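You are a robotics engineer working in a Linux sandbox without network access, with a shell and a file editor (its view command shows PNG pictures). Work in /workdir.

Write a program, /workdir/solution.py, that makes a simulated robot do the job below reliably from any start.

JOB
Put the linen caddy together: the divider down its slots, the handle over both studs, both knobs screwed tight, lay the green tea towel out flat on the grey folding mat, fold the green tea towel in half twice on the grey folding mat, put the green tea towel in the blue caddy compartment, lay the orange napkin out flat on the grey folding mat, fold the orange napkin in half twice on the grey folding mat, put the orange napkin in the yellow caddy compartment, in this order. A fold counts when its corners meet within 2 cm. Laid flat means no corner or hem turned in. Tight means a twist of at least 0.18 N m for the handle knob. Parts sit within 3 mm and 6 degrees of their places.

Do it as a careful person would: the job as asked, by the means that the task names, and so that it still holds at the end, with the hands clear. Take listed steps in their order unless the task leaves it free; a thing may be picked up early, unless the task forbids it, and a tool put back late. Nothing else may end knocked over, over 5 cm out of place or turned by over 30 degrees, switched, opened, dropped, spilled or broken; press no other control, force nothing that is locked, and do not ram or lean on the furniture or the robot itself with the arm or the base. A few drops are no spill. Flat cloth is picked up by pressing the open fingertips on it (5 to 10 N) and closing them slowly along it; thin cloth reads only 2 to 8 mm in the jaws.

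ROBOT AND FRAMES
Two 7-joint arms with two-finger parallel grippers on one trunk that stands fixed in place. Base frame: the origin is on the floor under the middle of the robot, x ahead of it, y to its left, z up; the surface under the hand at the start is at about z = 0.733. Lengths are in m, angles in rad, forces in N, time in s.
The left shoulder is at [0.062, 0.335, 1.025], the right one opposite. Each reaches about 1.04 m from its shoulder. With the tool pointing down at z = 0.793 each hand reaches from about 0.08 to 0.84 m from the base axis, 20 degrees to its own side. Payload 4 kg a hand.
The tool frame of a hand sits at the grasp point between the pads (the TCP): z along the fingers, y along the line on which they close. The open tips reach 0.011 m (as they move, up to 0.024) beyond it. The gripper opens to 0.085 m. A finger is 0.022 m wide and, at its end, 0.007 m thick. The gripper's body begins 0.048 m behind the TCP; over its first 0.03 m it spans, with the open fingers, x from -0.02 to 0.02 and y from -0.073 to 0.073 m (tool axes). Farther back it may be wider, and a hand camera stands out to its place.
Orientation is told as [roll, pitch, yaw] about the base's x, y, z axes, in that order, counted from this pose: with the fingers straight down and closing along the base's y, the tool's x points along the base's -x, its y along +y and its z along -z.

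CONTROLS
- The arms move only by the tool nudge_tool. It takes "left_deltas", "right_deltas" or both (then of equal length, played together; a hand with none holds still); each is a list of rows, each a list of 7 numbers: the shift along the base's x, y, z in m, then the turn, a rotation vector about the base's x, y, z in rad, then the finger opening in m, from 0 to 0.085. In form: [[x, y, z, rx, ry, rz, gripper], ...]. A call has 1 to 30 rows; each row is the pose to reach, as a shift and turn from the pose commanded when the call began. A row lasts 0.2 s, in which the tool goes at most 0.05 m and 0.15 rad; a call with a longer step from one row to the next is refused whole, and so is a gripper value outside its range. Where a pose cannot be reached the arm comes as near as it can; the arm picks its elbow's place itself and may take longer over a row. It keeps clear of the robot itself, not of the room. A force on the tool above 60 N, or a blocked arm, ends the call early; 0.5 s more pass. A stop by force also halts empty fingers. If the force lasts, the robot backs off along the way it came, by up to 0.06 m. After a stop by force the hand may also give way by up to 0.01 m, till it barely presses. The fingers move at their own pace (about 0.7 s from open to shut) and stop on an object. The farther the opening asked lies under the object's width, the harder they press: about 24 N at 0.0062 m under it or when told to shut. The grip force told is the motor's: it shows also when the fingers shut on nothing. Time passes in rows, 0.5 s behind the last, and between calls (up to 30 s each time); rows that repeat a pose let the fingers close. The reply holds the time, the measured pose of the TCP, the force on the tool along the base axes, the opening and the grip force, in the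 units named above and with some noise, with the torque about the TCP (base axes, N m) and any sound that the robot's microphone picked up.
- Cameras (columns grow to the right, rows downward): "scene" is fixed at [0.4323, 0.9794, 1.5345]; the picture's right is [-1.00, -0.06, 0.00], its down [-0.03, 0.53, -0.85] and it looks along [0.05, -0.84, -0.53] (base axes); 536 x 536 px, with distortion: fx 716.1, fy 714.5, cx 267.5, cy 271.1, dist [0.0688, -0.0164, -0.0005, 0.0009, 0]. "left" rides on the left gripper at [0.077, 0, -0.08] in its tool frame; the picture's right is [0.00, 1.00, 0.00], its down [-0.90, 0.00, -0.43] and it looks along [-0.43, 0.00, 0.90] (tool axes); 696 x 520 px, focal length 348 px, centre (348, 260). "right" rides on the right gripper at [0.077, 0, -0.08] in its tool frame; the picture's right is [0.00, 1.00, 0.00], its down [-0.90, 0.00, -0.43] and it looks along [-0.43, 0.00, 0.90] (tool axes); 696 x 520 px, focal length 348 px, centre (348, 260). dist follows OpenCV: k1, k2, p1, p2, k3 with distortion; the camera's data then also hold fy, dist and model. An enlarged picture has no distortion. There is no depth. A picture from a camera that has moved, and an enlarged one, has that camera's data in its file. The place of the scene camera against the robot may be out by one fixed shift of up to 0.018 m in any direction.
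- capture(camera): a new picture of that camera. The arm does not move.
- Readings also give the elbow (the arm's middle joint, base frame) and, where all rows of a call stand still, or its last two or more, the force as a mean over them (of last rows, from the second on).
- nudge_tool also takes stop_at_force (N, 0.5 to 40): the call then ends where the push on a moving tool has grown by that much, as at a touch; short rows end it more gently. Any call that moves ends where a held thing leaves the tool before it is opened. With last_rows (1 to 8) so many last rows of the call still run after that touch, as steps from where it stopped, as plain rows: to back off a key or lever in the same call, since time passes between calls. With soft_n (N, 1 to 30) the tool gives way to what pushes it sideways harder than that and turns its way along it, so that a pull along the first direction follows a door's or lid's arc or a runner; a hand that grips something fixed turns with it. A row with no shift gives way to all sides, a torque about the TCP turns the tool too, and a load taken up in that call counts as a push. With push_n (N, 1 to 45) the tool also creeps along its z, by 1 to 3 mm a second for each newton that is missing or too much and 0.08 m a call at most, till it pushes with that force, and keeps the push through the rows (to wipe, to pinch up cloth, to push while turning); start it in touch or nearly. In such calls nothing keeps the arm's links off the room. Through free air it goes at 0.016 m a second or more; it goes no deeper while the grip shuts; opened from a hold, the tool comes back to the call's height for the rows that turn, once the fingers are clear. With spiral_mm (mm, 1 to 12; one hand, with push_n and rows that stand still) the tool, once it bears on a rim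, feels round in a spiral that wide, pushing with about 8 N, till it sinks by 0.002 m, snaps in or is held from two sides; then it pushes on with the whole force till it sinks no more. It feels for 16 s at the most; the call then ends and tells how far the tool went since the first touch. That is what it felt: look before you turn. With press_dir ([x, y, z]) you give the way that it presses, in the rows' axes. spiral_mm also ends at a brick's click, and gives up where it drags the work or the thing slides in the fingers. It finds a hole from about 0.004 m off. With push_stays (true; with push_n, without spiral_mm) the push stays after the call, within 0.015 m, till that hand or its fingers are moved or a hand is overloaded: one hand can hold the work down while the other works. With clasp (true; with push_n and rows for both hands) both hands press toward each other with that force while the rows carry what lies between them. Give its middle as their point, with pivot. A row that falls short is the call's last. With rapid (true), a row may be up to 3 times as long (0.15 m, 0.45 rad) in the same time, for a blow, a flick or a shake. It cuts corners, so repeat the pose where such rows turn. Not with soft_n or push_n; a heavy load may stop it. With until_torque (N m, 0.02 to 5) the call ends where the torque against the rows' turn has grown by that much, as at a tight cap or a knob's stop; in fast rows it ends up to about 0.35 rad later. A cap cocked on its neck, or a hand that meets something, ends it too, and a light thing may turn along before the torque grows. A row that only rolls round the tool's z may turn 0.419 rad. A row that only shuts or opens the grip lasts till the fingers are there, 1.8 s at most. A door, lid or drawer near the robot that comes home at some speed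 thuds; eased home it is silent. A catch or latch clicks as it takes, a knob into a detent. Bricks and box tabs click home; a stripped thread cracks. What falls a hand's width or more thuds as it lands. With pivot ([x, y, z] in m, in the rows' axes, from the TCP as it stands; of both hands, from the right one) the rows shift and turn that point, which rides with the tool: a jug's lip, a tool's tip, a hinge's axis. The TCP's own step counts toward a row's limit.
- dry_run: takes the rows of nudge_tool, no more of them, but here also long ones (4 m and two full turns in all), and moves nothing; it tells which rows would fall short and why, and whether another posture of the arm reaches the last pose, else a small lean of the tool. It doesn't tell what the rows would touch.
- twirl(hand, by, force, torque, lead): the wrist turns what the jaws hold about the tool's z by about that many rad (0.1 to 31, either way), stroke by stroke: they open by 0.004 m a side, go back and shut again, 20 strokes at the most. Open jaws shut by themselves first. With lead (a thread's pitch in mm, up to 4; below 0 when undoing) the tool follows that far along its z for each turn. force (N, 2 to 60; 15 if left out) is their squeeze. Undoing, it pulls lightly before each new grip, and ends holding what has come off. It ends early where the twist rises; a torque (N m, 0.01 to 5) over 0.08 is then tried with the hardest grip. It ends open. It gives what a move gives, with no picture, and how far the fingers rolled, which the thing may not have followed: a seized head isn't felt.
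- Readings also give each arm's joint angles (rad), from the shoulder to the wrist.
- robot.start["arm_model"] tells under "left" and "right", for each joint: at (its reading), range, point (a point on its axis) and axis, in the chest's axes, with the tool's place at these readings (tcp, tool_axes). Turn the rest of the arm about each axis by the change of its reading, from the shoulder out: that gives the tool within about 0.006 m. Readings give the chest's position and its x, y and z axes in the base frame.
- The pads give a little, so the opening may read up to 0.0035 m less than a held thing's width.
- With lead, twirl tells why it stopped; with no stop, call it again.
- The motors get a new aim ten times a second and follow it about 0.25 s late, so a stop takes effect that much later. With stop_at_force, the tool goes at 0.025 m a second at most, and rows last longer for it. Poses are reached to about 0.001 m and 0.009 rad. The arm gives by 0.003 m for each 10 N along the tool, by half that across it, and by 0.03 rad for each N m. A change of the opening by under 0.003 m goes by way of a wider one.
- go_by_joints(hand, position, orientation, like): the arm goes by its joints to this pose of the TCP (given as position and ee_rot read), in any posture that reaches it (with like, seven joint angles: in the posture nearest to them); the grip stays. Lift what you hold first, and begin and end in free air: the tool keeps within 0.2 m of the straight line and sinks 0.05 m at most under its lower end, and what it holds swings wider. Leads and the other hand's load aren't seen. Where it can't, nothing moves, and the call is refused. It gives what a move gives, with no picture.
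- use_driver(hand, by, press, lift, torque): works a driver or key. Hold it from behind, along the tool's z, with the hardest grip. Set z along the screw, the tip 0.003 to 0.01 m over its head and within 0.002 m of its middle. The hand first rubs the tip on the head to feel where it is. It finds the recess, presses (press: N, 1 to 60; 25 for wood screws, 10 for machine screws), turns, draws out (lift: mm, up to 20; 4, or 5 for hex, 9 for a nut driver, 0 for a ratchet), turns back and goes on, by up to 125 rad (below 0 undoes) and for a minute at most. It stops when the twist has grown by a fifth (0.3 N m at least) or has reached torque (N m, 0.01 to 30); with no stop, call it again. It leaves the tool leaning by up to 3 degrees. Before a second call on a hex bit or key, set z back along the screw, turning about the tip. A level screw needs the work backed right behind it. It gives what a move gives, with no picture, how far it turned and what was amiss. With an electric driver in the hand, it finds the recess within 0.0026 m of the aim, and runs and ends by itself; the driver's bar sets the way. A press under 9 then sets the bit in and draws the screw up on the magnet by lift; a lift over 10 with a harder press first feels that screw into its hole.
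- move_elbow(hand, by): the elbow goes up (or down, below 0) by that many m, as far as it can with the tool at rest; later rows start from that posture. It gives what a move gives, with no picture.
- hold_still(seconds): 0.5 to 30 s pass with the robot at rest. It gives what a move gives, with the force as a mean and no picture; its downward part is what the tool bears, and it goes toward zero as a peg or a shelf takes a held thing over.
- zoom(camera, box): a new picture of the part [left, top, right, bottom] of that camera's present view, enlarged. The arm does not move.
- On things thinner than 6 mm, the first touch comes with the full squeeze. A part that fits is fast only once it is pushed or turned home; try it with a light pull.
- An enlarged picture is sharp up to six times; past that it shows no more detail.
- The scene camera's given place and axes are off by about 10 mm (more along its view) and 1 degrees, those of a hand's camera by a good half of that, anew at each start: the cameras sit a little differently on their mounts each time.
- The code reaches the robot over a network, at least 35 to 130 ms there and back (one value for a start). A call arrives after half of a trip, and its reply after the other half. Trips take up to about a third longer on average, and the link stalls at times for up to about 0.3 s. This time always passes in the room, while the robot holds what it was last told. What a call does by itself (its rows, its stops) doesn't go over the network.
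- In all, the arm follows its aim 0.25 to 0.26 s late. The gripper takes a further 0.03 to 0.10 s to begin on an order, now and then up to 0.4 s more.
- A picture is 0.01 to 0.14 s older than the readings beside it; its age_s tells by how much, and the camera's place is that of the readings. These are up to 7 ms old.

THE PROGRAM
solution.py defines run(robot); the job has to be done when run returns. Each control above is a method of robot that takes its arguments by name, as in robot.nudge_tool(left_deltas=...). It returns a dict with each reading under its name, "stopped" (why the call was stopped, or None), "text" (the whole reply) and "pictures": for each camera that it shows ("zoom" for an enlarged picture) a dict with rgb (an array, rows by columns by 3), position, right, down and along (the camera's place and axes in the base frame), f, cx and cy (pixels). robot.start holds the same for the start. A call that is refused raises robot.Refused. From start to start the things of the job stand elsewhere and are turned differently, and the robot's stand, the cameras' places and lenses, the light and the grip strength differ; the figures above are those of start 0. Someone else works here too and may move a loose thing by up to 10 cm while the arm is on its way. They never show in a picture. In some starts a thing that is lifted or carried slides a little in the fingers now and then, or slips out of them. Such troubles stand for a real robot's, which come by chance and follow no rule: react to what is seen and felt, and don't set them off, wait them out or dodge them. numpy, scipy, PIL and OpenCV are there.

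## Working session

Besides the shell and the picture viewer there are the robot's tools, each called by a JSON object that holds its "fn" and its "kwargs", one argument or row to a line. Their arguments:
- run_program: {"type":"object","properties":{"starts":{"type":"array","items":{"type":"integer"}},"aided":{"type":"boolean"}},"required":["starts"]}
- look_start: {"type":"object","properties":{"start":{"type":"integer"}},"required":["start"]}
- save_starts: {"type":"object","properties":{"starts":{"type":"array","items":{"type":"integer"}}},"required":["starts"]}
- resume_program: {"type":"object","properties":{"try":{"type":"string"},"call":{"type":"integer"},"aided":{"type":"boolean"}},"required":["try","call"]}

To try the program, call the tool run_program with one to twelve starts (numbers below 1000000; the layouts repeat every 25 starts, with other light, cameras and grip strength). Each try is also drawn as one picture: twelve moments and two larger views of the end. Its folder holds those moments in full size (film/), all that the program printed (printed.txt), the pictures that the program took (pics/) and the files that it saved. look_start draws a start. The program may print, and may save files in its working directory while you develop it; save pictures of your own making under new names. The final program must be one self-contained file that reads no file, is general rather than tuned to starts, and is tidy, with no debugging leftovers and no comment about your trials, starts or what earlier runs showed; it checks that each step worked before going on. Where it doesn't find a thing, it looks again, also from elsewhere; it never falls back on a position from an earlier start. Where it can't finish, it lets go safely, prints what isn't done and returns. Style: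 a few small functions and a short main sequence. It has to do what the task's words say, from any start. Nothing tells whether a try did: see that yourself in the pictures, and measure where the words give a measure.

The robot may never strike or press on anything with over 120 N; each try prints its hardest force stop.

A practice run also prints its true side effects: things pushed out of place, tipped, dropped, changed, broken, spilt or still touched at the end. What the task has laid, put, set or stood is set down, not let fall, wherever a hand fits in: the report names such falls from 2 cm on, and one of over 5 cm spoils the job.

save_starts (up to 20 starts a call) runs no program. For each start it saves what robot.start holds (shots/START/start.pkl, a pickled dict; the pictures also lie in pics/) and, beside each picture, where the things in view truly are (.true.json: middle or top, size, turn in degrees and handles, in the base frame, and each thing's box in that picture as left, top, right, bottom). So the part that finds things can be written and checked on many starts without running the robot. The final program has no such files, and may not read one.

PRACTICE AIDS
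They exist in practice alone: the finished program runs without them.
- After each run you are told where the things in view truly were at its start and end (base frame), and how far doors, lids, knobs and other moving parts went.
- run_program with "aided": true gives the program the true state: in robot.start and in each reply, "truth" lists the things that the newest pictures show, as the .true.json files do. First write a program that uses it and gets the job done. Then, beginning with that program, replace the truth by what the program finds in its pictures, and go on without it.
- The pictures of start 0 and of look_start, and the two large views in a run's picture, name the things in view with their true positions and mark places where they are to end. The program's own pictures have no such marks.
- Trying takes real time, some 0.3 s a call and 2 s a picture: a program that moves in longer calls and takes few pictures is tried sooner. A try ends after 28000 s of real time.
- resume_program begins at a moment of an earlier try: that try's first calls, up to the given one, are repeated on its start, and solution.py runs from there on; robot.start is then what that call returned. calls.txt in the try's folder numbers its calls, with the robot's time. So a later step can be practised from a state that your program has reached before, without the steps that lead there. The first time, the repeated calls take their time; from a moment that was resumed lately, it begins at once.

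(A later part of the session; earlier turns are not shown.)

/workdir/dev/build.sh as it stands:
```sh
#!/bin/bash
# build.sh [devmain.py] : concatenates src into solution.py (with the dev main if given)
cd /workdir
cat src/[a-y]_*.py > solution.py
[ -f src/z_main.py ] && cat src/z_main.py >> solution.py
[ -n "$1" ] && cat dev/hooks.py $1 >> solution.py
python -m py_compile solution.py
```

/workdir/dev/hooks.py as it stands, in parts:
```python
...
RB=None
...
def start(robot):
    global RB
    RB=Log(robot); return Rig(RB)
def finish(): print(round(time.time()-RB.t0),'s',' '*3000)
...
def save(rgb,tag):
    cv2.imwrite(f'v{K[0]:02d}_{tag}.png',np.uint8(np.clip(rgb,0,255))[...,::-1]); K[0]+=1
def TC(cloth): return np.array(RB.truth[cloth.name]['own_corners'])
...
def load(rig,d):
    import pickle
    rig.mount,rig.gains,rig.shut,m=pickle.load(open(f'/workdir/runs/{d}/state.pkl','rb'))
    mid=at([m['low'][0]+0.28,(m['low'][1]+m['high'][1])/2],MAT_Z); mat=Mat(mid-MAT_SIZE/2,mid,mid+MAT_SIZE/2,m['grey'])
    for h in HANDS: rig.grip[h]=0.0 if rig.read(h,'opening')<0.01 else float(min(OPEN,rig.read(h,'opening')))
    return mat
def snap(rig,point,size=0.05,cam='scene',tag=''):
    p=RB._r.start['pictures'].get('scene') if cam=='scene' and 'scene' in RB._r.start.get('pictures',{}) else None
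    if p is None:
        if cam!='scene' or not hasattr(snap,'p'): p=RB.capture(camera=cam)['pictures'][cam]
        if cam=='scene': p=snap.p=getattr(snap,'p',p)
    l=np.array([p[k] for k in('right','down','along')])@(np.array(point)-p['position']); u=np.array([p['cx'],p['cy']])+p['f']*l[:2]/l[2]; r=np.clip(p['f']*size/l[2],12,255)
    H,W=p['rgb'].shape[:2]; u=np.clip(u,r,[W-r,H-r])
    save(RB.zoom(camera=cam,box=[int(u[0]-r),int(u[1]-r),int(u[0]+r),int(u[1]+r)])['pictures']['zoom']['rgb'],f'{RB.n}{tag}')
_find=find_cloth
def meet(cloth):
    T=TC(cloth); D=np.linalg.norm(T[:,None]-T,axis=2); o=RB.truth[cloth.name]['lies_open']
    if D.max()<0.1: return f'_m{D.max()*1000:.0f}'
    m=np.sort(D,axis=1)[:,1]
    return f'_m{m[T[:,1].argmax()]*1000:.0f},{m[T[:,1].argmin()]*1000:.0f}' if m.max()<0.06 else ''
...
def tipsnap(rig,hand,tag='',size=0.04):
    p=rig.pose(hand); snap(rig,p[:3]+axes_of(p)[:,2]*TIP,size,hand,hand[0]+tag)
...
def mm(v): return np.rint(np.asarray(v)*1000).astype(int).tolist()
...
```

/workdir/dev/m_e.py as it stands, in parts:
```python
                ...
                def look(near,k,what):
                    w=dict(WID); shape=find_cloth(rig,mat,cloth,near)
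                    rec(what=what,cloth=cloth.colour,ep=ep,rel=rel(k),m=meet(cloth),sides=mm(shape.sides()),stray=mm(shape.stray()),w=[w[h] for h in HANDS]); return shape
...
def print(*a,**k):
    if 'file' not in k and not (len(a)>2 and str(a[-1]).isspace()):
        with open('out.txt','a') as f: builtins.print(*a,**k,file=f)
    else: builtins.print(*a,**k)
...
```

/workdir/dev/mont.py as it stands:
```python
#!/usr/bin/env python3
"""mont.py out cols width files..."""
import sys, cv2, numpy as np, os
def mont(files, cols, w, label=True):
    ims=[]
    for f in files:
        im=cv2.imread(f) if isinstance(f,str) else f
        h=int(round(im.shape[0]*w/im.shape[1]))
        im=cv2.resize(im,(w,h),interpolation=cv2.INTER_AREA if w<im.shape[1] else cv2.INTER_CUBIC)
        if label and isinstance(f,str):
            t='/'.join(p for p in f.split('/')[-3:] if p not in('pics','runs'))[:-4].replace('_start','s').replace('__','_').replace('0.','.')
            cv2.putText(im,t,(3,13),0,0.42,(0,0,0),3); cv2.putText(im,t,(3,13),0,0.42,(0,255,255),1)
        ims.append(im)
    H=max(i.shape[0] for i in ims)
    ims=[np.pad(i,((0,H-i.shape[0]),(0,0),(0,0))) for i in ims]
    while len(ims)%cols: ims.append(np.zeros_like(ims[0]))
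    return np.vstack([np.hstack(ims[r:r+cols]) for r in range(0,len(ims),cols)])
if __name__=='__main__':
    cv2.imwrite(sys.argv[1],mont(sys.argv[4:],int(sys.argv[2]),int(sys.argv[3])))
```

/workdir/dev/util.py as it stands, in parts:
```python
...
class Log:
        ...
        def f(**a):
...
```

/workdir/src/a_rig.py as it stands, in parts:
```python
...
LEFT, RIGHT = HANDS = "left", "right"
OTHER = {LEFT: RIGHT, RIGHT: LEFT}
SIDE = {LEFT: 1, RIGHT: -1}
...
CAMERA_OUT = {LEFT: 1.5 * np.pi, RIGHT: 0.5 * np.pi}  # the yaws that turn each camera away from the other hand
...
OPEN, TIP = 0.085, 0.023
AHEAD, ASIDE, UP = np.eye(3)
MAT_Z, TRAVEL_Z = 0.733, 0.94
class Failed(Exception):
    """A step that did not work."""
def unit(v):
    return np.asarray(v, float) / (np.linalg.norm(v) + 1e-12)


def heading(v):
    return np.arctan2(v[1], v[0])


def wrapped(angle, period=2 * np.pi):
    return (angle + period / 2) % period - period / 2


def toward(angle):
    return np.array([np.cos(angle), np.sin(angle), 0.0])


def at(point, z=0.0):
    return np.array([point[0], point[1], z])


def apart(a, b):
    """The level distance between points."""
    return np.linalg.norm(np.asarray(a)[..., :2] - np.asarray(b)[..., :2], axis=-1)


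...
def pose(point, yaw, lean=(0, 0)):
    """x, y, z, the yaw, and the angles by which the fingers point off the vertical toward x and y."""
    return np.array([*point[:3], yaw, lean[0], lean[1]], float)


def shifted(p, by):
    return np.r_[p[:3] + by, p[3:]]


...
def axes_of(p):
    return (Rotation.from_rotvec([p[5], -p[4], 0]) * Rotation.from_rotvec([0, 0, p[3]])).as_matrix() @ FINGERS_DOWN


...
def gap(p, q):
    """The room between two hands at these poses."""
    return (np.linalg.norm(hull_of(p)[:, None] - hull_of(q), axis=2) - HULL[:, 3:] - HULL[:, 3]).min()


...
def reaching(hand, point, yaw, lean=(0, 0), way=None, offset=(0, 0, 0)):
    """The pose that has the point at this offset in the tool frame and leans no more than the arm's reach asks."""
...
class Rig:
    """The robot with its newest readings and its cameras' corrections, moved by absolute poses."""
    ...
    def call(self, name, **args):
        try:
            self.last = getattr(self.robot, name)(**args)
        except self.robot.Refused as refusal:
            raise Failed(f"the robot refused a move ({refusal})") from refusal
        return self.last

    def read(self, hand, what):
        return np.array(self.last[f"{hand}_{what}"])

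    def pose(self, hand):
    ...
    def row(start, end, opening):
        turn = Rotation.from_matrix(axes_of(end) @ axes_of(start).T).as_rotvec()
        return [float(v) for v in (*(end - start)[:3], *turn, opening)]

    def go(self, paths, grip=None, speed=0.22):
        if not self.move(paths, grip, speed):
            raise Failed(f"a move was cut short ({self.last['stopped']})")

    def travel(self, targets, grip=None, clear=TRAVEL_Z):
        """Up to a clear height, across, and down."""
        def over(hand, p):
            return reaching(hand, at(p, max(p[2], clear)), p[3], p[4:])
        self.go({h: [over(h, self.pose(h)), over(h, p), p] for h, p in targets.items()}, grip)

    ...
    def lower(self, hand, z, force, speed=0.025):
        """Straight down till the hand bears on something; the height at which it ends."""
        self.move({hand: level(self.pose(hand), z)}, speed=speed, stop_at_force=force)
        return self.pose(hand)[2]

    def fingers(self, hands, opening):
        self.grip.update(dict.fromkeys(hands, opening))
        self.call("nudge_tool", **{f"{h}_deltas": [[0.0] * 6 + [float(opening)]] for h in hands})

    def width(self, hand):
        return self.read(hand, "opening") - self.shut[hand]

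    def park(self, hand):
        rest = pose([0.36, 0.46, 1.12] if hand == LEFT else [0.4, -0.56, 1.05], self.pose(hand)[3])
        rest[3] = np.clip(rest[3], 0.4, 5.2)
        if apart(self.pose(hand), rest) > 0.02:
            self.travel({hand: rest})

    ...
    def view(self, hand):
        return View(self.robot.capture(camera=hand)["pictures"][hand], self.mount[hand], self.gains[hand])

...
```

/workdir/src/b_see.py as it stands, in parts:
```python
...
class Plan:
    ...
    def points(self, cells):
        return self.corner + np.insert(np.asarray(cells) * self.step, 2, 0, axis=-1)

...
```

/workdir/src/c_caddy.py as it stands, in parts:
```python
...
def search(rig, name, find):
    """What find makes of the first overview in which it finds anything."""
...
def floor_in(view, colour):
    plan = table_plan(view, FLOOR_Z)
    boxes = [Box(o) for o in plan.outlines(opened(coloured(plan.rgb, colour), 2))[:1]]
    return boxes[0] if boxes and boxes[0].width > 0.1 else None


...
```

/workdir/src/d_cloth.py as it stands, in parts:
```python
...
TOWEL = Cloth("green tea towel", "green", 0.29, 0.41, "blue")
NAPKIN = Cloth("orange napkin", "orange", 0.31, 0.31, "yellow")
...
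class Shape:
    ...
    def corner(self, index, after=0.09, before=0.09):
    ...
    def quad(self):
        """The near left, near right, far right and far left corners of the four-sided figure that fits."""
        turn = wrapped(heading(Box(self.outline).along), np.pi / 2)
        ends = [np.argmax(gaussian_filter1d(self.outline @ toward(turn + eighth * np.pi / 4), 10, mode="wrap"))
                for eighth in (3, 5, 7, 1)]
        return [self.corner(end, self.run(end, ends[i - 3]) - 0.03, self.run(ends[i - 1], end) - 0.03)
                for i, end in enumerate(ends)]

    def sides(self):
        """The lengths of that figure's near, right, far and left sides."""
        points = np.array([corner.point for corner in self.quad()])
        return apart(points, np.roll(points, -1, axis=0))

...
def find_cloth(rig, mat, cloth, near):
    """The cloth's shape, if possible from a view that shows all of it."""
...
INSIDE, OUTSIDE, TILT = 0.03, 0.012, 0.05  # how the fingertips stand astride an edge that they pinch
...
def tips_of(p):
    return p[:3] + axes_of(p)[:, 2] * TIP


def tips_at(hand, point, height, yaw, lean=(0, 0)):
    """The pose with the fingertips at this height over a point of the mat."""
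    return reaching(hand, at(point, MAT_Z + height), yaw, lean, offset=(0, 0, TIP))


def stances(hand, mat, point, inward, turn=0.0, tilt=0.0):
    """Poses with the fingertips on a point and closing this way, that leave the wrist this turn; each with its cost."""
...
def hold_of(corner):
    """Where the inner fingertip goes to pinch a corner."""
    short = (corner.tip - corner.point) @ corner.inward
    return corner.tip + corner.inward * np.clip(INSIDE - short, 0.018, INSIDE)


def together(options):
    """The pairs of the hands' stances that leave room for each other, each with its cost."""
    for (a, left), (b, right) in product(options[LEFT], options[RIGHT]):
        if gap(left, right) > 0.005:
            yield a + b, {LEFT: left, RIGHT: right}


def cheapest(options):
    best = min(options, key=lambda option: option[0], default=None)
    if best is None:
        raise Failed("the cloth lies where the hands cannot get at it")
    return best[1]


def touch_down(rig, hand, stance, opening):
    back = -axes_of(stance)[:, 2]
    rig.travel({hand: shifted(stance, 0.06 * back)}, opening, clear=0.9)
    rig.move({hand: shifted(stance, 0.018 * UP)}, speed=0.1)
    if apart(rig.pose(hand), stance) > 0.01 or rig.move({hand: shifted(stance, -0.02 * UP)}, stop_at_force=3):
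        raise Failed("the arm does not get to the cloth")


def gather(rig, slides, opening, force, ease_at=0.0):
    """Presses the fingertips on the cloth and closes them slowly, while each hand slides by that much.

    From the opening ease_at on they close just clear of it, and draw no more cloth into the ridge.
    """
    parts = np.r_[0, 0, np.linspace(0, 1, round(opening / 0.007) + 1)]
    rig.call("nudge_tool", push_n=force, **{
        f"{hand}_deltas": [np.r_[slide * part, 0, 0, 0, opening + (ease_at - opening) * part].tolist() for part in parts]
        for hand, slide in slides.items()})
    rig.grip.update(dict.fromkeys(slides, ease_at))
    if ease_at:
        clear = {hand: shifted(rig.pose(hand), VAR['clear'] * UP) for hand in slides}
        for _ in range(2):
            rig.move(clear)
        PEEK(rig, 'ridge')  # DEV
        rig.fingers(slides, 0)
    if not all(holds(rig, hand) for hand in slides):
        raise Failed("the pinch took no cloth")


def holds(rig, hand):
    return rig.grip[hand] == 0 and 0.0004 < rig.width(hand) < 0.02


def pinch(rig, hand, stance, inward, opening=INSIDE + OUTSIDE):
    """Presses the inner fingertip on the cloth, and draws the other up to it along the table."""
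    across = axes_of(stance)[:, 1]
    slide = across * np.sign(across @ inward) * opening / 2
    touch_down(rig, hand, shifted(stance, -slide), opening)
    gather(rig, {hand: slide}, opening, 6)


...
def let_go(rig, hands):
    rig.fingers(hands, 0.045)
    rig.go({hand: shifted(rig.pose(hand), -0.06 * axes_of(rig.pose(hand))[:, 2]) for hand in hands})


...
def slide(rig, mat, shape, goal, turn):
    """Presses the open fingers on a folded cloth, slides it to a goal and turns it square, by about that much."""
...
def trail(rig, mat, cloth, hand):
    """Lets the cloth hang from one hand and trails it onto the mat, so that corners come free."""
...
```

```bash
cd /workdir
cat > dev/m_h.py <<'E'
def jaw(point,height,az,lean,opening):
    p=pose(at(point,MAT_Z+height),az+0.5*np.pi,toward(az)*lean); A=axes_of(p)
    return shifted(p,-A[:,2]*TIP+A[:,1]*np.sign(A[2,1])*opening/2)
_call=Rig.call
def _c(self,name,**a):
    r=_call(self,name,**a)
    for k in r:
        if 'out of reach' in k: print('OOR',RB.n,k[:5],str(r[k])[:90])
    return r
Rig.call=_c
def run(robot):
    rig=start(robot)
    try:
        mat=load(rig,'042_start11'); rig.view(RIGHT)
        cloth=max((TOWEL,NAPKIN),key=lambda c:RB.truth.get(c.name,{}).get('lies_open',0))
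        shape=_find(rig,mat,cloth,np.array(RB.truth[cloth.name]['centre']))
        if shape.sides()[0]>0.25:
            goal=at([0.37+cloth.width/2,mat.high[1]-0.02-cloth.length/4],MAT_Z)
            shape=find_cloth(rig,mat,cloth,slide(rig,mat,shape,goal,-np.pi/2)); print('N',RB.n)
        T0=TC(cloth); o=np.lexsort((T0[:,2],T0[:,0]>shape.middle[0]))
        def tell(tag): print(tag,mm((TC(cloth)-T0)[o]))
        nl,nr,fr,fl=shape.quad(); print(mm(T0[o]-[nl.point,nl.point,fl.point,fl.point]))
        left=unit(nl.point-nr.point); way=np.cross(left,UP); b=heading(way); L=0.92; W=0.036; A0=b-np.pi/4; S=0.2; A1=b-np.pi/2+S
        def mirror(v): return v-2*way*(v@way)
        h=hold_of(nr); sr=cheapest((c+0.05*abs(p[3]-np.pi/4-CAMERA_OUT[RIGHT]),p) for c,p in stances(RIGHT,mat,h,nr.inward,-np.pi/2,TILT))
        pinch(rig,RIGHT,sr,nr.inward); tell('R'); print(sr)
        def right(up,a,c): return tips_at(RIGHT,h+a*way+c*left,up,sr[3]-0.3,0.3*left)
        rig.go({RIGHT:[right(0.02,0,0),right(0.085,0.02,0.02)]},speed=0.08)
        gate=nr.point+0.075*left
        rig.travel({LEFT:jaw(gate-0.02*way,0.03,A0,L,W)},W,clear=0.9); print('gap',mm(gap(rig.pose(LEFT),rig.pose(RIGHT))))
        dz=rig.lower(LEFT,MAT_Z,2)-jaw(gate,0,A0,L,W)[2]; print('touch',mm(dz)); dz+=0.003
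        tipsnap(rig,LEFT,'',0.08); tell('lift')
        rig.go({LEFT:[jaw(gate-0.02*way,dz,A0,L,W),jaw(gate+0.04*way,dz,A0,L,W)]},speed=0.05); tipsnap(rig,LEFT,'',0.08)
        rig.go({RIGHT:right(0.03,0,-0.005),LEFT:jaw(gate+0.03*way+0.04*left,dz,A0,L,W)},speed=0.05)
        g=nl.point+0.02*way-0.03*left
        rig.go({LEFT:[jaw(nl.point+0.028*way-0.04*left,dz,A0,L,W),jaw(g,dz,A1,L,W)]},speed=0.05); tipsnap(rig,LEFT,'',0.08); tell('in')
        here=rig.pose(LEFT); rig.call('nudge_tool',left_deltas=[rig.row(here,jaw(g,dz+0.003,A1,L,w),w) for w in np.linspace(W,0,7)[1:]]); rig.grip[LEFT]=0
        print('w',round(rig.width(LEFT)*1000,1)); tipsnap(rig,LEFT,'',0.06); tell('shut'); p=rig.pose(LEFT); print('held',mm((TC(cloth)[o[:2]]-tips_of(p))@axes_of(p)),rig.read(LEFT,'joint angles'))
        ends={LEFT:(g,fl.point+mirror(g-nl.point)),RIGHT:(h-0.005*left,fr.point+mirror(h-nr.point)-0.005*left)}
        def arc(hand,u):
            a,z=ends[hand]; r=apart(a,z)/2; k=1-0.1*abs(np.sin(2*np.pi*u)); s=np.sin(np.pi*u)
            p=(a+z)/2+(a-z)/2*np.cos(np.pi*u)*k; up=0.012+(r-0.012)*s*k
            if hand==LEFT:
                q=pose(at(p,MAT_Z+up+0.004),b+S+(np.pi-2*S)*u,toward(A1-2*S*u)*(L+0.2*s)); return shifted(q,-axes_of(q)[:,2]*TIP)
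            return tips_at(RIGHT,p,max(up,0.025*(u<0.5)),sr[3]-0.3-(np.pi/2-0.3)*u,0.3*left)
        for k in range(4):
            rig.go({hand:[arc(hand,u) for u in np.linspace(k,k+1,5)[1:]/4] for hand in HANDS},speed=0.08); snap(rig,shape.middle+0.04*UP,0.19); tell(k)
        tipsnap(rig,LEFT,'',0.07); print(meet(cloth),rig.pose(LEFT))
        for hand in HANDS:
            here=rig.pose(hand); A=axes_of(here); upw=A[:,1]*np.sign(A[2,1])
            rig.call('nudge_tool',**{hand+'_deltas':[rig.row(here,shifted(here,upw*w/2*(hand==LEFT)),w) for w in (0.012,0.024,0.024)]}); rig.grip[hand]=0.024
        rig.go({hand:[shifted(rig.pose(hand),0.04*left*(hand==LEFT)+z*UP) for z in (0.003,0.06)] for hand in HANDS},speed=0.08)
        shape=find_cloth(rig,mat,cloth,shape.middle+0.07*way); snap(rig,shape.middle,0.13); T=TC(cloth)[o]; print(mm(T-T[2]),mm(RB.truth[cloth.name]['top_z']-MAT_Z))
    except Exception: traceback.print_exc(file=sys.stdout,limit=-1)
    finish()
E
dev/build.sh dev/m_h.py; cat dev/last.sh
```

```text
#!/bin/bash
# last.sh n cols width : prints and montages the newest n runs
cd /workdir
ds=$(ls -dt runs/* | head -${1:-1} | sort -V)
for d in $ds; do echo $d; sed "s/, /,/g; s/  */ /g" $d/printed.txt | cut -c1-${W:-260}; done
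f=$(for d in $ds; do ls $d/v*.png 2>/dev/null; done)
[ -n "$f" ] && dev/mont.py view/a.png ${2:-4} ${3:-420} $f
date
for d in $ds; do grep -E "out of reach" $d/log.txt | sed -E "s/^([0-9]+).*'(left|right) hand out of reach[^:]*: 'row [0-9,]* /\1 \2/" | cut -c1-120 | head -${R:-4}; done
```

{"fn": "resume_program", "kwargs": {
  "try": "082_start11",
  "call": 247,
  "aided": true
}}

```text
start 11: the program ran to its end; ended at 595 s after 48 calls; force stops 0; side effects: none; picture: runs/088_start11/film.png
truly, at the start (base frame, m): caddy divider middle [0.327, -0.205, 0.761], turned 87.0 degrees; caddy handle middle [0.584, -0.222, 0.741], turned 6.0 degrees; handle knob middle [0.362, -0.456, 0.744], turned 138.0 degrees; handle knob middle [0.505, -0.376, 0.744], turned 36.0 degrees; green tea towel middle [0.294, 0.027, 0.747], its own corners [[0.287, 0.116, 0.731], [0.251, 0.057, 0.733], [0.389, -0.057, 0.734], [0.313, 0.005, 0.781]], 26% lying open; grey folding mat top [0.5, -0.285, 0.733], turned -90.0 degrees; blue caddy compartment top [0.378, -0.645, 0.736], turned -90.0 degrees; orange napkin middle [0.58, 0.085, 0.746], its own corners [[0.623, 0.095, 0.732], [0.668, 0.046, 0.734], [0.582, -0.029, 0.731], [0.518, 0.2, 0.732]], 31% lying open; yellow caddy compartment top [0.621, -0.645, 0.736], turned -90.0 degrees; linen caddy middle [0.49, -0.645, 0.805], turned -90.0 degrees; fountain tower middle [0.44, 0.278, 0.797], turned -90.0 degrees; fountain auger middle [0.535, 0.297, 0.819], turned -90.0 degrees; small tier middle [0.325, 0.293, 0.743], turned -90.0 degrees
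truly, at the end (base frame, m): caddy divider middle [0.51, -0.646, 0.764], turned 90.0 degrees; caddy handle middle [0.51, -0.645, 0.858], turned 90.0 degrees; handle knob middle [0.51, -0.762, 0.883], turned 138.0 degrees; handle knob middle [0.51, -0.528, 0.883], turned 36.0 degrees; green tea towel middle [0.585, -0.189, 0.741], its own corners [[0.655, -0.081, 0.734], [0.645, -0.087, 0.747], [0.582, -0.213, 0.736], [0.658, -0.094, 0.737]], 26% lying open; grey folding mat top [0.5, -0.285, 0.733], turned -90.0 degrees; blue caddy compartment top [0.378, -0.644, 0.736], turned -90.0 degrees; orange napkin middle [0.58, 0.084, 0.745], its own corners [[0.625, 0.094, 0.731], [0.668, 0.046, 0.732], [0.583, -0.028, 0.731], [0.517, 0.2, 0.732]], 31% lying open; yellow caddy compartment top [0.621, -0.645, 0.736], turned -90.0 degrees; fountain tower middle [0.44, 0.278, 0.797], turned -90.0 degrees; fountain crown middle [0.3, 0.398, 0.742], turned -90.0 degrees; medium tier middle [0.425, 0.383, 0.743], turned -90.0 degrees; fountain auger middle [0.535, 0.297, 0.819], turned -90.0 degrees; tier spacer middle [0.29, 0.572, 0.738], turned -90.0 degrees; small tier middle [0.325, 0.293, 0.743], turned -90.0 degrees; auger cap middle [0.53, 0.398, 0.742], turned -90.0 degrees
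```

```bash
cd /workdir; sed -i '$d' dev/last.sh; W=200 dev/last.sh 1 4 380
```

```text
runs/088_start11
|0@10 o51_m8,14 N 10
[[0,3,-2],[8,3,0],[4,-4,-2],[7,-18,0]]
r2.5 R [[-2,-2,0],[-2,-2,1],[-1,-1,0],[-1,0,0]]
[ 0.3892 -0.2606 0.756 2.3727 0.0348 0.0359]
gap 33
touch 6
lift [[-2,-4,0],[-3,-4,1],[-1,-1,0],[-1,0,0]]
in [[9,-16,23],[25,-20,54],[-6,-3,0],[-6,-2,0]]
w 1.4
shut [[12,-15,26],[22,-19,38],[-6,-3,0],[-6,-2,0]]
held [[5,0,-26],[-12,-16,-28]] [ 0.918 1.03 0.443 2.244 0.812 -1.241 1.318]
0 [[58,-9,104],[73,-13,98],[-6,-3,0],[-6,-2,0]]
1 [[148,-11,144],[207,-135,0],[-7,-3,0],[-7,-2,0]]
2 [[230,-9,103],[207,-136,0],[-7,-3,0],[-7,-2,0]]
3 [[281,-9,31],[207,-135,0],[-7,-3,0],[-7,-2,0]]
 [ 0.6421 -0.0871 0.7636 2.95 -0.1739 -0.9085]
|10@47 o26 [[-10,-6,13],[-73,-132,2],[0,0,0],[3,-13,3]] 33
111 s 
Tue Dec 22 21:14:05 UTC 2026
```

View /workdir/view/a.png

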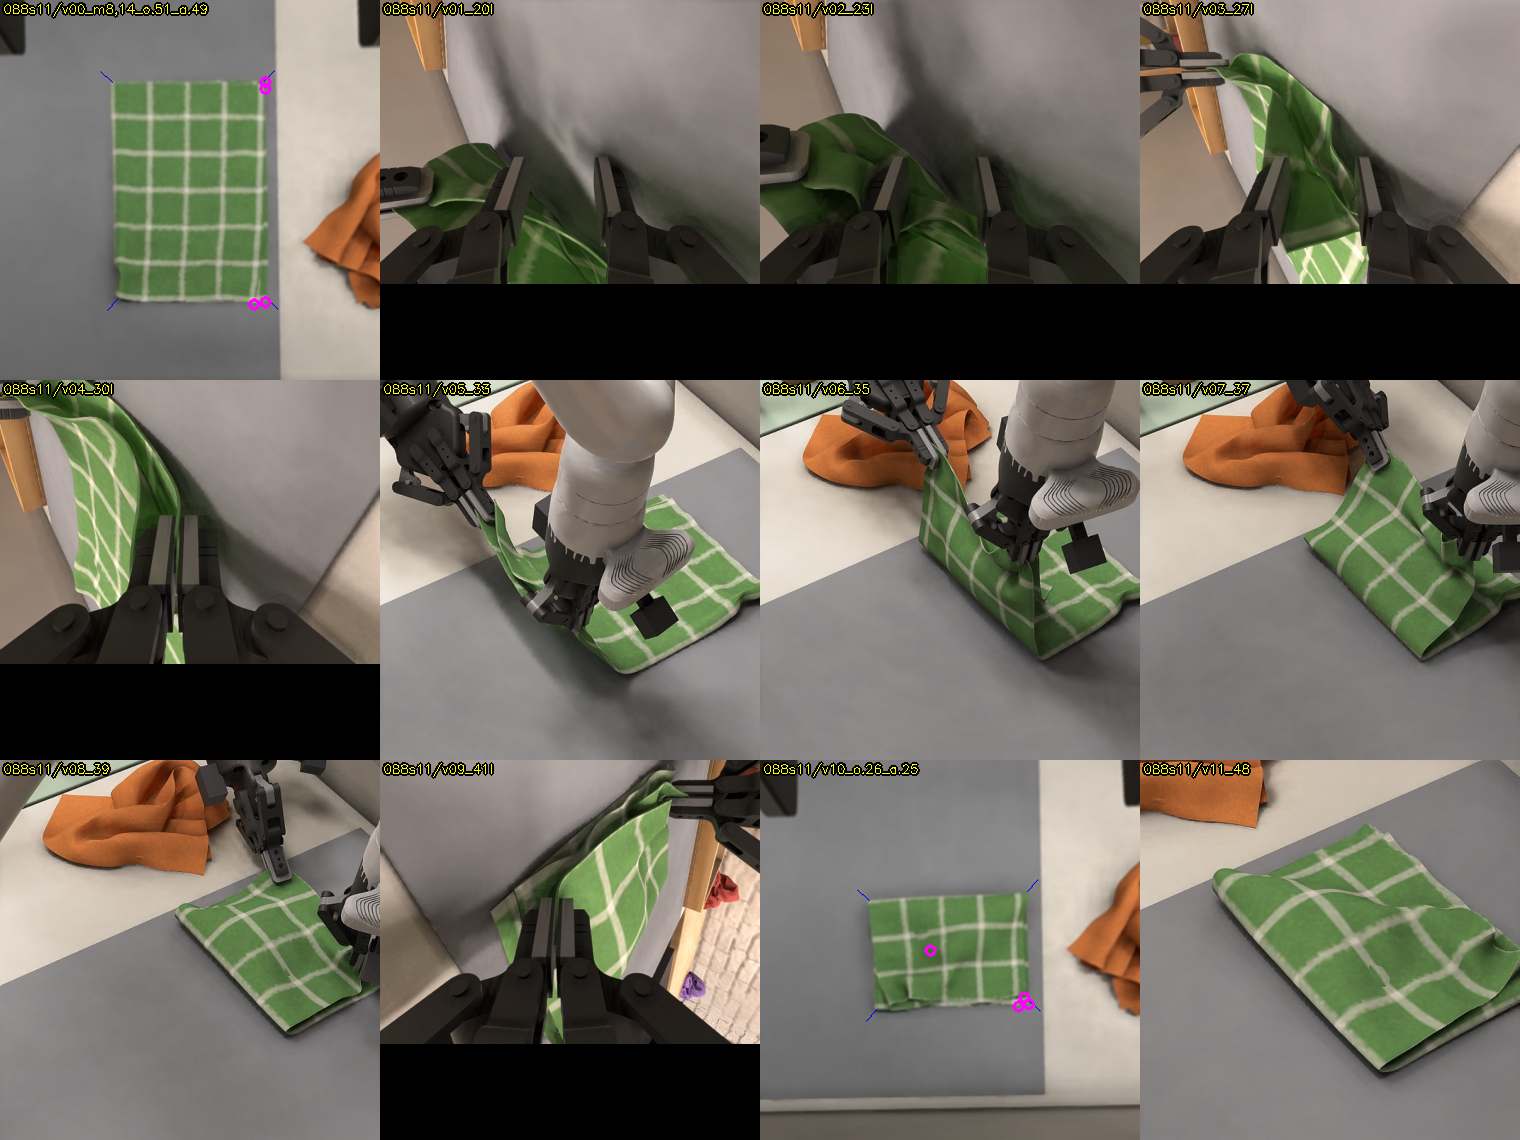

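```bash
cd /workdir; python - <<'E'
s=open('dev/m_h.py').read()
a=s.index("        gate=nr.point"); b=s.index("        g=nl.point")
s=s[:a]+'''        gate=nr.point+0.08*left; V=0.06
        rig.travel({LEFT:jaw(gate-0.02*way+0.04*left,0.03,A0,L,V)},V,clear=0.9); print('gap',mm(gap(rig.pose(LEFT),rig.pose(RIGHT))))
        dz=rig.lower(LEFT,MAT_Z,2)-jaw(gate,0,A0,L,V)[2]; print('touch',mm(dz)); dz+=0.003
        rig.go({LEFT:[jaw(gate-0.02*way+0.04*left,dz,A0,L,V),jaw(gate-0.012*way,dz,A0,L,V)]},speed=0.05); tipsnap(rig,LEFT,'',0.1)
        rig.go({LEFT:[jaw(gate+0.04*way,dz,A0,L,V)]},speed=0.05); tipsnap(rig,LEFT,'',0.1);  print('gap',mm(gap(rig.pose(LEFT),rig.pose(RIGHT))))
        rig.go({RIGHT:right(0.03,0,-0.005),LEFT:jaw(gate+0.03*way+0.04*left,dz,A0,L,V)},speed=0.05); W=V
'''+s[b:]
open('dev/m_h.py','w').write(s)
E
dev/build.sh dev/m_h.py
```

```text
(no output)
```

{"fn": "resume_program", "kwargs": {
  "try": "088_start11",
  "call": 257,
  "aided": true
}}

```text
start 11: the program ran to its end; ended at 600 s after 42 calls; force stops 0; side effects: none; picture: runs/089_start11/film.png
truly, at the start (base frame, m): caddy divider middle [0.327, -0.205, 0.761], turned 87.0 degrees; caddy handle middle [0.584, -0.222, 0.741], turned 6.0 degrees; handle knob middle [0.362, -0.456, 0.744], turned 138.0 degrees; handle knob middle [0.505, -0.376, 0.744], turned 36.0 degrees; green tea towel middle [0.294, 0.027, 0.747], its own corners [[0.287, 0.116, 0.731], [0.251, 0.057, 0.733], [0.389, -0.057, 0.734], [0.313, 0.005, 0.781]], 26% lying open; grey folding mat top [0.5, -0.285, 0.733], turned -90.0 degrees; blue caddy compartment top [0.378, -0.645, 0.736], turned -90.0 degrees; orange napkin middle [0.58, 0.085, 0.746], its own corners [[0.623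, 0.095, 0.732], [0.668, 0.046, 0.734], [0.582, -0.029, 0.731], [0.518, 0.2, 0.732]], 31% lying open; yellow caddy compartment top [0.621, -0.645, 0.736], turned -90.0 degrees; linen caddy middle [0.49, -0.645, 0.805], turned -90.0 degrees; fountain tower middle [0.44, 0.278, 0.797], turned -90.0 degrees; fountain auger middle [0.535, 0.297, 0.819], turned -90.0 degrees; small tier middle [0.325, 0.293, 0.743], turned -90.0 degrees
truly, at the end (base frame, m): caddy divider middle [0.51, -0.646, 0.764], turned 90.0 degrees; caddy handle middle [0.51, -0.645, 0.858], turned 90.0 degrees; handle knob middle [0.51, -0.762, 0.883], turned 138.0 degrees; handle knob middle [0.51, -0.528, 0.883], turned 36.0 degrees; green tea towel middle [0.591, -0.182, 0.738], its own corners [[0.657, -0.079, 0.734], [0.657, -0.086, 0.752], [0.657, -0.082, 0.736], [0.66, -0.091, 0.736]], 26% lying open; grey folding mat top [0.5, -0.285, 0.733], turned -90.0 degrees; blue caddy compartment top [0.378, -0.644, 0.736], turned -90.0 degrees; orange napkin middle [0.58, 0.084, 0.745], its own corners [[0.625, 0.094, 0.731], [0.668, 0.046, 0.732], [0.583, -0.028, 0.731], [0.517, 0.2, 0.732]], 31% lying open; yellow caddy compartment top [0.621, -0.645, 0.736], turned -90.0 degrees; fountain tower middle [0.44, 0.278, 0.797], turned -90.0 degrees; fountain crown middle [0.3, 0.398, 0.742], turned -90.0 degrees; medium tier middle [0.425, 0.383, 0.743], turned -90.0 degrees; fountain auger middle [0.535, 0.297, 0.819], turned -90.0 degrees; tier spacer middle [0.29, 0.572, 0.738], turned -90.0 degrees; small tier middle [0.325, 0.293, 0.743], turned -90.0 degrees; auger cap middle [0.53, 0.398, 0.742], turned -90.0 degrees
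```

```bash
cd /workdir; W=200 dev/last.sh 1 4 380
```

```text
runs/089_start11
[[0,4,-2],[8,4,0],[4,-3,-2],[7,-17,0]]
r2.3 R [[-3,-3,0],[-3,-3,0],[-2,-1,0],[-2,0,0]]
[ 0.3901 -0.2606 0.756 2.375 0.0347 0.036 ]
gap 63
touch 3
gap 22
in [[10,-12,23],[-1,-18,25],[-5,-1,0],[-5,0,0]]
w 2.4
shut [[11,-16,23],[4,-16,21],[-6,-1,0],[-6,0,0]]
held [[6,0,-25],[5,0,-25]] [ 0.806 1.007 0.284 2.241 0.778 -1.148 1.431]
0 [[60,-11,105],[54,-10,102],[-5,-1,0],[-5,0,0]]
1 [[143,-10,146],[136,-8,140],[-5,-1,0],[-5,0,0]]
2 [[234,-11,106],[222,-9,100],[-6,-1,0],[-5,0,0]]
3 [[286,-11,33],[271,-9,30],[-5,-1,0],[-5,1,0]]
_m35 [ 0.6434 -0.0882 0.7652 2.959 -0.169 -0.9023]
|9@41 o26_m19 [[0,-7,18],[0,-3,2],[0,0,0],[3,-12,2]] 21
98 s 
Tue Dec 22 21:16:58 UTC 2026
```

View /workdir/view/a.png

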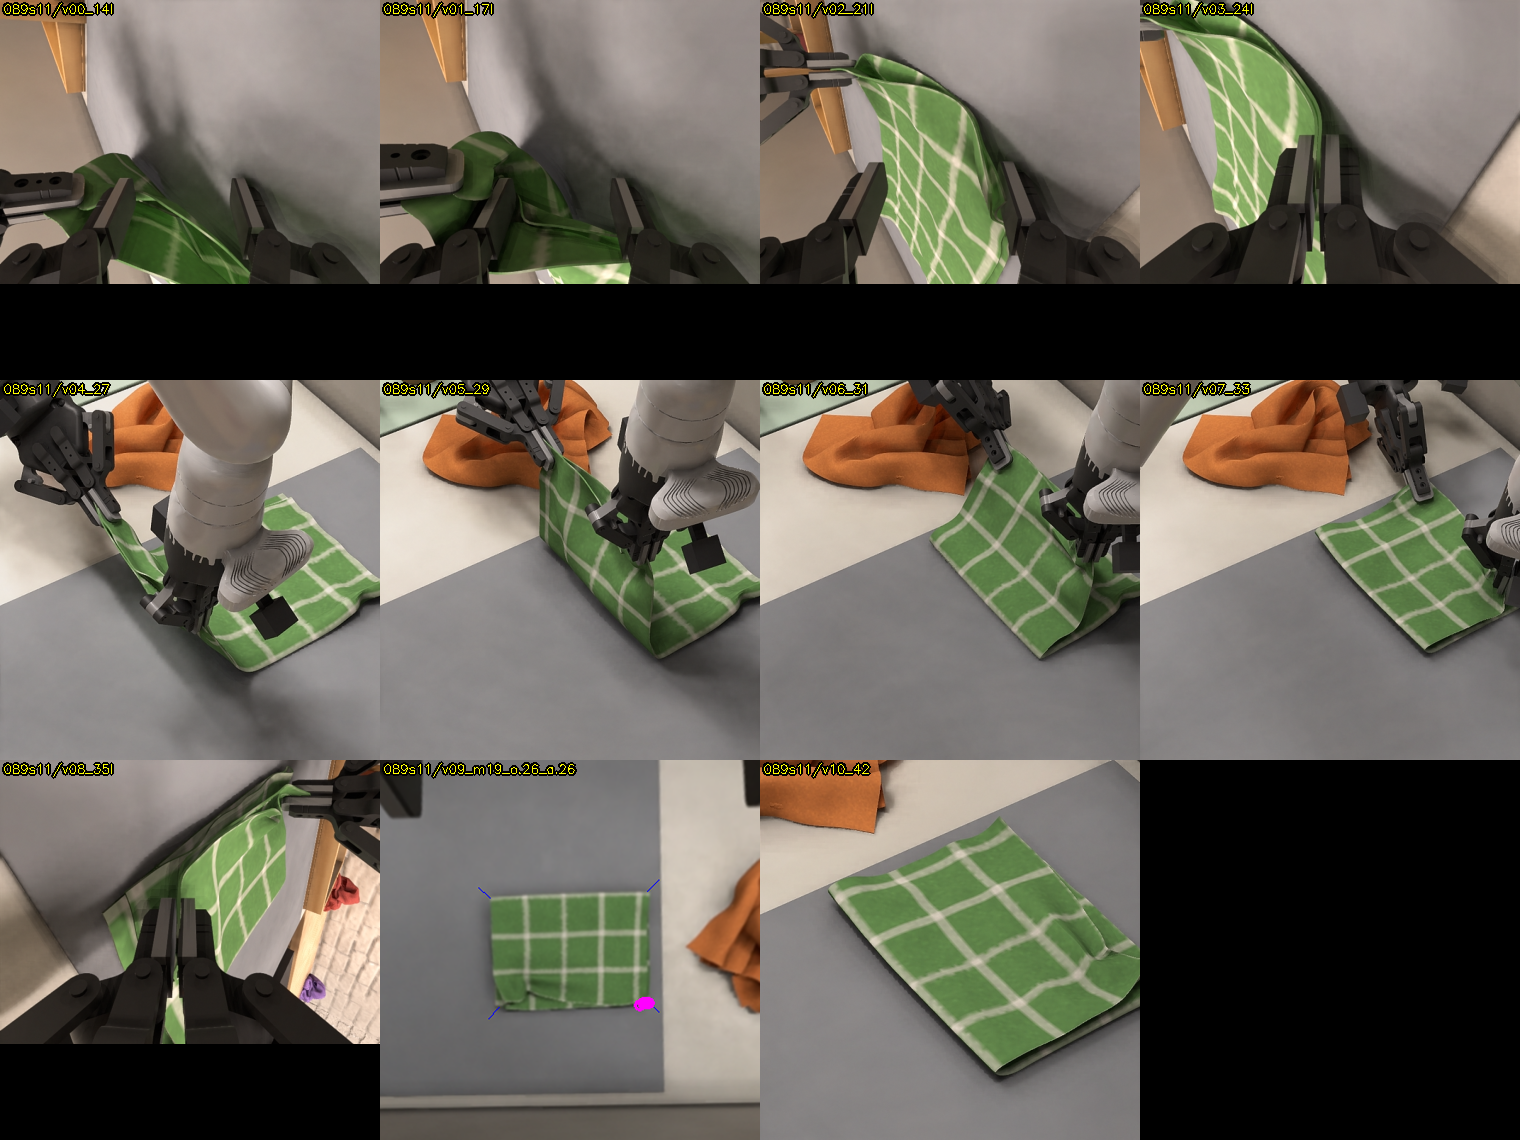

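```bash
cd /workdir; cp src/e_fold.py dev/old_e_fold2.py
python - <<'E'
s=open('src/d_cloth.py').read()
a=s.index("def gather("); b=s.index("def holds(")
s=s[:a]+'''def gather(rig, slides, opening, force):
    """Presses the fingertips on the cloth and closes them slowly, while each hand slides by that much."""
    parts = np.r_[0, 0, np.linspace(0, 1, round(opening / 0.007) + 1)]
    rig.call("nudge_tool", push_n=force, **{
        f"{hand}_deltas": [np.r_[slide * part, 0, 0, 0, opening * (1 - part)].tolist() for part in parts]
        for hand, slide in slides.items()})
    rig.grip.update(dict.fromkeys(slides, 0))
    if not all(holds(rig, hand) for hand in slides):
        raise Failed("the pinch took no cloth")


'''+s[b:]
open('src/d_cloth.py','w').write(s)
E
cat > src/e_fold.py <<'E'


# ---------------------------------------------------------------- folding and stowing

VAR = dict(high=False, bend=0.3)  # DEV
def PEEK(rig, tag): pass  # DEV
TRAILING = np.array([-0.45, 0])  # the fingers' lean when they draw a cloth away from the robot
RIDGE, GAPE, SCOOP_LEAN, LAYER = 0.044, 0.06, 0.92, 0.00115


def ridge_grips(mat, shape):
    """The stances, with their cost, at the two ends of the line across the cloth's middle."""
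    near_l, near_r, far_r, far_l = (corner.point for corner in shape.quad())
    across = unit(near_l + far_l - near_r - far_r)
    ends = {LEFT: (near_l + far_l) / 2 - 0.016 * across, RIGHT: (near_r + far_r) / 2 + 0.014 * across}
    for cost, poses in together({h: stances(h, mat, ends[h], np.cross(across, UP)) for h in HANDS}):
        yield cost + abs(poses[RIGHT][5]) + 0.05 * sum(abs(poses[h][3] - CAMERA_OUT[h]) for h in HANDS), poses


def fold_hanging(rig, mat, shape):
    """Lifts the cloth by its middle line and draws the hanging halves over the table's edge, which closes them up."""
    def hands(way):
        return {h: [tips_at(h, [edge + ahead, tips_of(poses[h])[1]], up, poses[h][3] - wrapped(poses[h][3], np.pi / 2),
                            TRAILING + [0, poses[h][5]]) for ahead, up in way] for h in HANDS}
    poses, drop, edge = cheapest(ridge_grips(mat, shape)), shape.sides()[1::2].mean() / 2, mat.low[0] - 0.02
    rig.park(RIGHT)
    for hand in HANDS:
        touch_down(rig, hand, poses[hand], RIDGE)
    gather(rig, dict.fromkeys(HANDS, np.zeros(3)), RIDGE, 8)
    rig.go({hand: shifted(poses[hand], 0.06 * UP) for hand in HANDS}, speed=0.1)
    rig.go(hands([(shape.middle[0] - edge, drop + 0.01), (0.03, drop - 0.012)]), speed=0.15)
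    rig.go(hands([(-0.05, drop - 0.042), (-0.02, drop - 0.07)]), speed=0.06)
    rig.go(hands([(0.06, 0.05), (drop, 0.03), (drop + 0.14, 0.018)]), speed=0.12)
    let_go(rig, HANDS)
    return at([edge + 0.14 + drop / 2, shape.middle[1]], MAT_Z)


def scooping(point, aim, opening=GAPE, lean=SCOOP_LEAN, roll=0.0):
    """The pose of a hand that leans far over to point this way, with its lower fingertip at the point."""
    p = pose(point, aim + np.pi / 2 + roll, toward(aim) * lean)
    return shifted(p, -axes_of(p) @ [0, opening / 2, TIP])


def scoop(rig, mat, hand, corner, along, slant, turn):
    """The other hand lifts a corner, so that this one can slip a finger under the edge that runs along from there.

    Gives the place of that fingertip and the way it points.
    """
    def lifting(up, inward):
        return tips_at(helper, hold_of(corner) + inward * corner.inward, up, stance[3], -0.3 * SIDE[helper] * ASIDE)
    helper, across = OTHER[hand], unit(corner.inward - along * (corner.inward @ along))
    stance = cheapest((cost + 0.1 * abs(p[3] + turn / 2 - CAMERA_OUT[helper]), p)
                      for cost, p in stances(helper, mat, hold_of(corner), corner.inward, turn, TILT))
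    rig.park(hand)
    pinch(rig, helper, stance, corner.inward)
    rig.go({helper: [lifting(0.02, 0), lifting(0.085, 0.028)]}, speed=0.08)
    gate, aim = at(corner.point + 0.08 * along, MAT_Z), heading(across - slant * along)
    rig.travel({hand: scooping(gate - 0.02 * across + 0.04 * along + 0.03 * UP, aim)}, GAPE, clear=0.9)
    gate[2] += rig.lower(hand, MAT_Z, 2) - scooping(gate, aim)[2] + 0.003
    PEEK(rig, 'gate' + hand[0])  # DEV
    rig.go({hand: [scooping(gate + a * across + b * along, aim) for a, b in ((-0.02, 0.04), (-0.012, 0), (0.04, 0))]},
           speed=0.05)
    PEEK(rig, 'in' + hand[0])  # DEV
    tip = gate + 0.03 * across + 0.02 * along
    rig.go({helper: lifting(0.03, -0.004), hand: scooping(tip, aim)}, speed=0.05)
    return tip, aim


def clamp(rig, hand, tip, aim, layers):
    """Brings the upper finger down on the lower one, and checks that all layers are between them."""
    here = rig.pose(hand)
    rig.call("nudge_tool", **{f"{hand}_deltas": [rig.row(here, scooping(tip + 0.003 * UP, aim, opening), opening)
                                                 for opening in np.linspace(GAPE, 0, 8)[1:]]})
    rig.grip[hand] = 0
    PEEK(rig, 'shut' + hand[0])  # DEV
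    if rig.width(hand) < (layers - 0.45) * LAYER:
        raise Failed("not all layers are in the fingers")


def fold_over(rig, mat, shape):
    """Turns the near half over onto the far half like a page: the left hand has its open corner, the right the other."""
    def turning(start, end, part):
        reach = (1 - 0.1 * abs(np.sin(2 * np.pi * part))) * np.exp(1j * np.pi * part)
        return (start + end) / 2 + (start - end) / 2 * reach.real + (apart(start, end) / 2 - 0.012) * reach.imag * UP
    near_l, near_r, far_r, far_l = shape.quad()
    left, slant = unit(near_l.point - near_r.point), 0.2
    ahead, side = np.cross(left, UP), heading(-left)
    tip, aim = scoop(rig, mat, LEFT, near_r, left, 1, -np.pi / 2)
    start, end = at(near_l.point + 0.02 * ahead - 0.03 * left, tip[2]), far_l.point - 0.018 * ahead - 0.03 * left
    rig.go({LEFT: [scooping(start + 0.008 * ahead - 0.01 * left, aim), scooping(start, side + slant)]}, speed=0.05)
    clamp(rig, LEFT, start, side + slant, 2)
    rig.go({LEFT: [scooping(start + 0.003 * UP, side + slant, 0, lean) for lean in (VAR['bend'], SCOOP_LEAN)]})
    held, parts = rig.pose(RIGHT), np.linspace(0, 1, 17)[1:]
    spine = at(tips_of(held), MAT_Z + 0.012), at(far_r.point - 0.019 * ahead + 0.008 * left, MAT_Z + 0.012)
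    rig.go({LEFT: [scooping(turning(at(start, MAT_Z + 0.016), at(end, MAT_Z + 0.016), part), side + slant * (1 - 2 * part),
                            0, SCOOP_LEAN + 0.2 * np.sin(2.5 * part), np.pi * part) for part in parts],
            RIGHT: [reaching(RIGHT, turning(*spine, part), held[3] - np.pi / 2 * part, held[4:], offset=(0, 0, TIP))
                    for part in parts]}, speed=0.08)
    PEEK(rig, 'overl')  # DEV
    here = rig.pose(LEFT)
    rig.go({LEFT: shifted(here, 0.012 * axes_of(here)[:, 1]), RIGHT: rig.pose(RIGHT)}, 0.024, speed=0.03)
    rig.go({h: [shifted(rig.pose(h), 0.04 * left * (h == LEFT) + up * UP) for up in (0.003, 0.06)] for h in HANDS}, speed=0.08)
    return shape.middle + 0.07 * ahead


def find_floor(rig, cloth):
    floor = search(rig, f"{cloth.floor} compartment", lambda view: floor_in(view, cloth.floor))
    return floor_in(rig.look(RIGHT, floor.middle, 0.38, 0.5 * np.pi, 0.1), cloth.floor) or floor


def stow(rig, mat, shape, floor):
    """Takes the packet by its spine and draws it over the caddy's rim, so that it settles flat in its compartment."""
    _, near, far, _ = shape.quad()
    tip, aim = scoop(rig, mat, RIGHT, far, unit(near.point - far.point), 0, 0)
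    tip = at((near.point + far.point) / 2 + 0.032 * toward(aim), tip[2])
    rig.go({RIGHT: scooping(tip, aim), LEFT: shifted(rig.pose(LEFT), -0.018 * UP)}, speed=0.05)
    let_go(rig, [LEFT])
    rig.park(LEFT)
    clamp(rig, RIGHT, tip, aim, 4)
    end = floor.middle + [0.01 * np.sign(floor.middle[0] - mat.middle[0]), -0.055, 0]
    rig.go({RIGHT: tips_at(RIGHT, end + 0.3 * ASIDE, 0.025, np.pi, 0.5 * ASIDE)}, speed=0.08)
    PEEK(rig, 'dragged')  # DEV
    way = ((0.24, 0.06), (0.2, 0.08), (0.12, 0.07), (0.05, 0.045), (0, 0.016))
    rig.go({RIGHT: [tips_at(RIGHT, end + ASIDE * back, up, np.pi) for back, up in way]}, speed=0.1)
    PEEK(rig, 'stowed')  # DEV
    rig.fingers([RIGHT], 0.03)
    rig.go({RIGHT: shifted(rig.pose(RIGHT), 0.1 * UP)})


def take_out(rig, mat, cloth, floor):
    pinch(rig, RIGHT, tips_at(RIGHT, floor.middle + [0.01 * np.sign(floor.middle[0] - mat.middle[0]), 0.04, 0], 0, np.pi), ASIDE, 0.036)
    return trail(rig, mat, cloth, RIGHT)
E
cat >> dev/hooks.py <<'E'
_call=Rig.call; CAD=[None]
def _c(self,name,**a):
    r=_call(self,name,**a)
    for k in r:
        if 'out of reach' in k: print(f'[OOR {RB.n} {k[0]} {str(r[k])[-75:-1]}]',end=' ')
    c=RB.truth.get('linen caddy')
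    if c:
        c=np.r_[c['centre'][:2],np.radians(c['yaw'])*0.2]
        if CAD[0] is not None and np.abs(c-CAD[0]).max()>0.0025: print(f'[CADDY {RB.n} {mm(c-CAD[0])} {[f.name for f in traceback.extract_stack()[-6:-2]]}]',end=' '); CAD[0]=c
        if CAD[0] is None: CAD[0]=c
    return r
Rig.call=_c
CUR=[TOWEL]
def corners_rel():
    T=TC(CUR[0]); return mm(T-T[0])[1:]
def peek_pics(rig,tag):
    h={'l':LEFT,'r':RIGHT}.get(tag[-1])
    if h: tipsnap(rig,h,tag,0.1)
    else: snap(rig,tips_of(rig.pose(RIGHT))+0.05*ASIDE,0.17,tag=tag)
    print(tag,round(rig.width(h or RIGHT)*1000,1),corners_rel())
E
cat > dev/m_h.py <<'E'
PEEK=peek_pics
def run(robot):
    rig=start(robot)
    try:
        mat=load(rig,'042_start11'); rig.view(RIGHT)
        cloth=CUR[0]=TOWEL
        shape=_find(rig,mat,cloth,np.array(RB.truth[cloth.name]['centre']))
        if shape.sides()[1]>0.25:
            shape=find_cloth(rig,mat,cloth,fold_over(rig,mat,shape)); print(corners_rel())
        if shape.middle[0]>0.55:
            shape=find_cloth(rig,mat,cloth,slide(rig,mat,shape,at([0.5,mat.high[1]-0.11],MAT_Z),np.pi/2)); print('N',RB.n)
        floor=find_floor(rig,cloth); print(corners_rel())
        stow(rig,mat,shape,floor); save(rig.look(RIGHT,floor.middle,0.3,np.pi).rgb,'end'); print(meet(cloth),corners_rel(),RB.truth[cloth.name]['lies_open'])
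    except Exception: traceback.print_exc(file=sys.stdout,limit=-2)
    finish()
E
dev/build.sh dev/m_h.py
```

```text
(no output)
```

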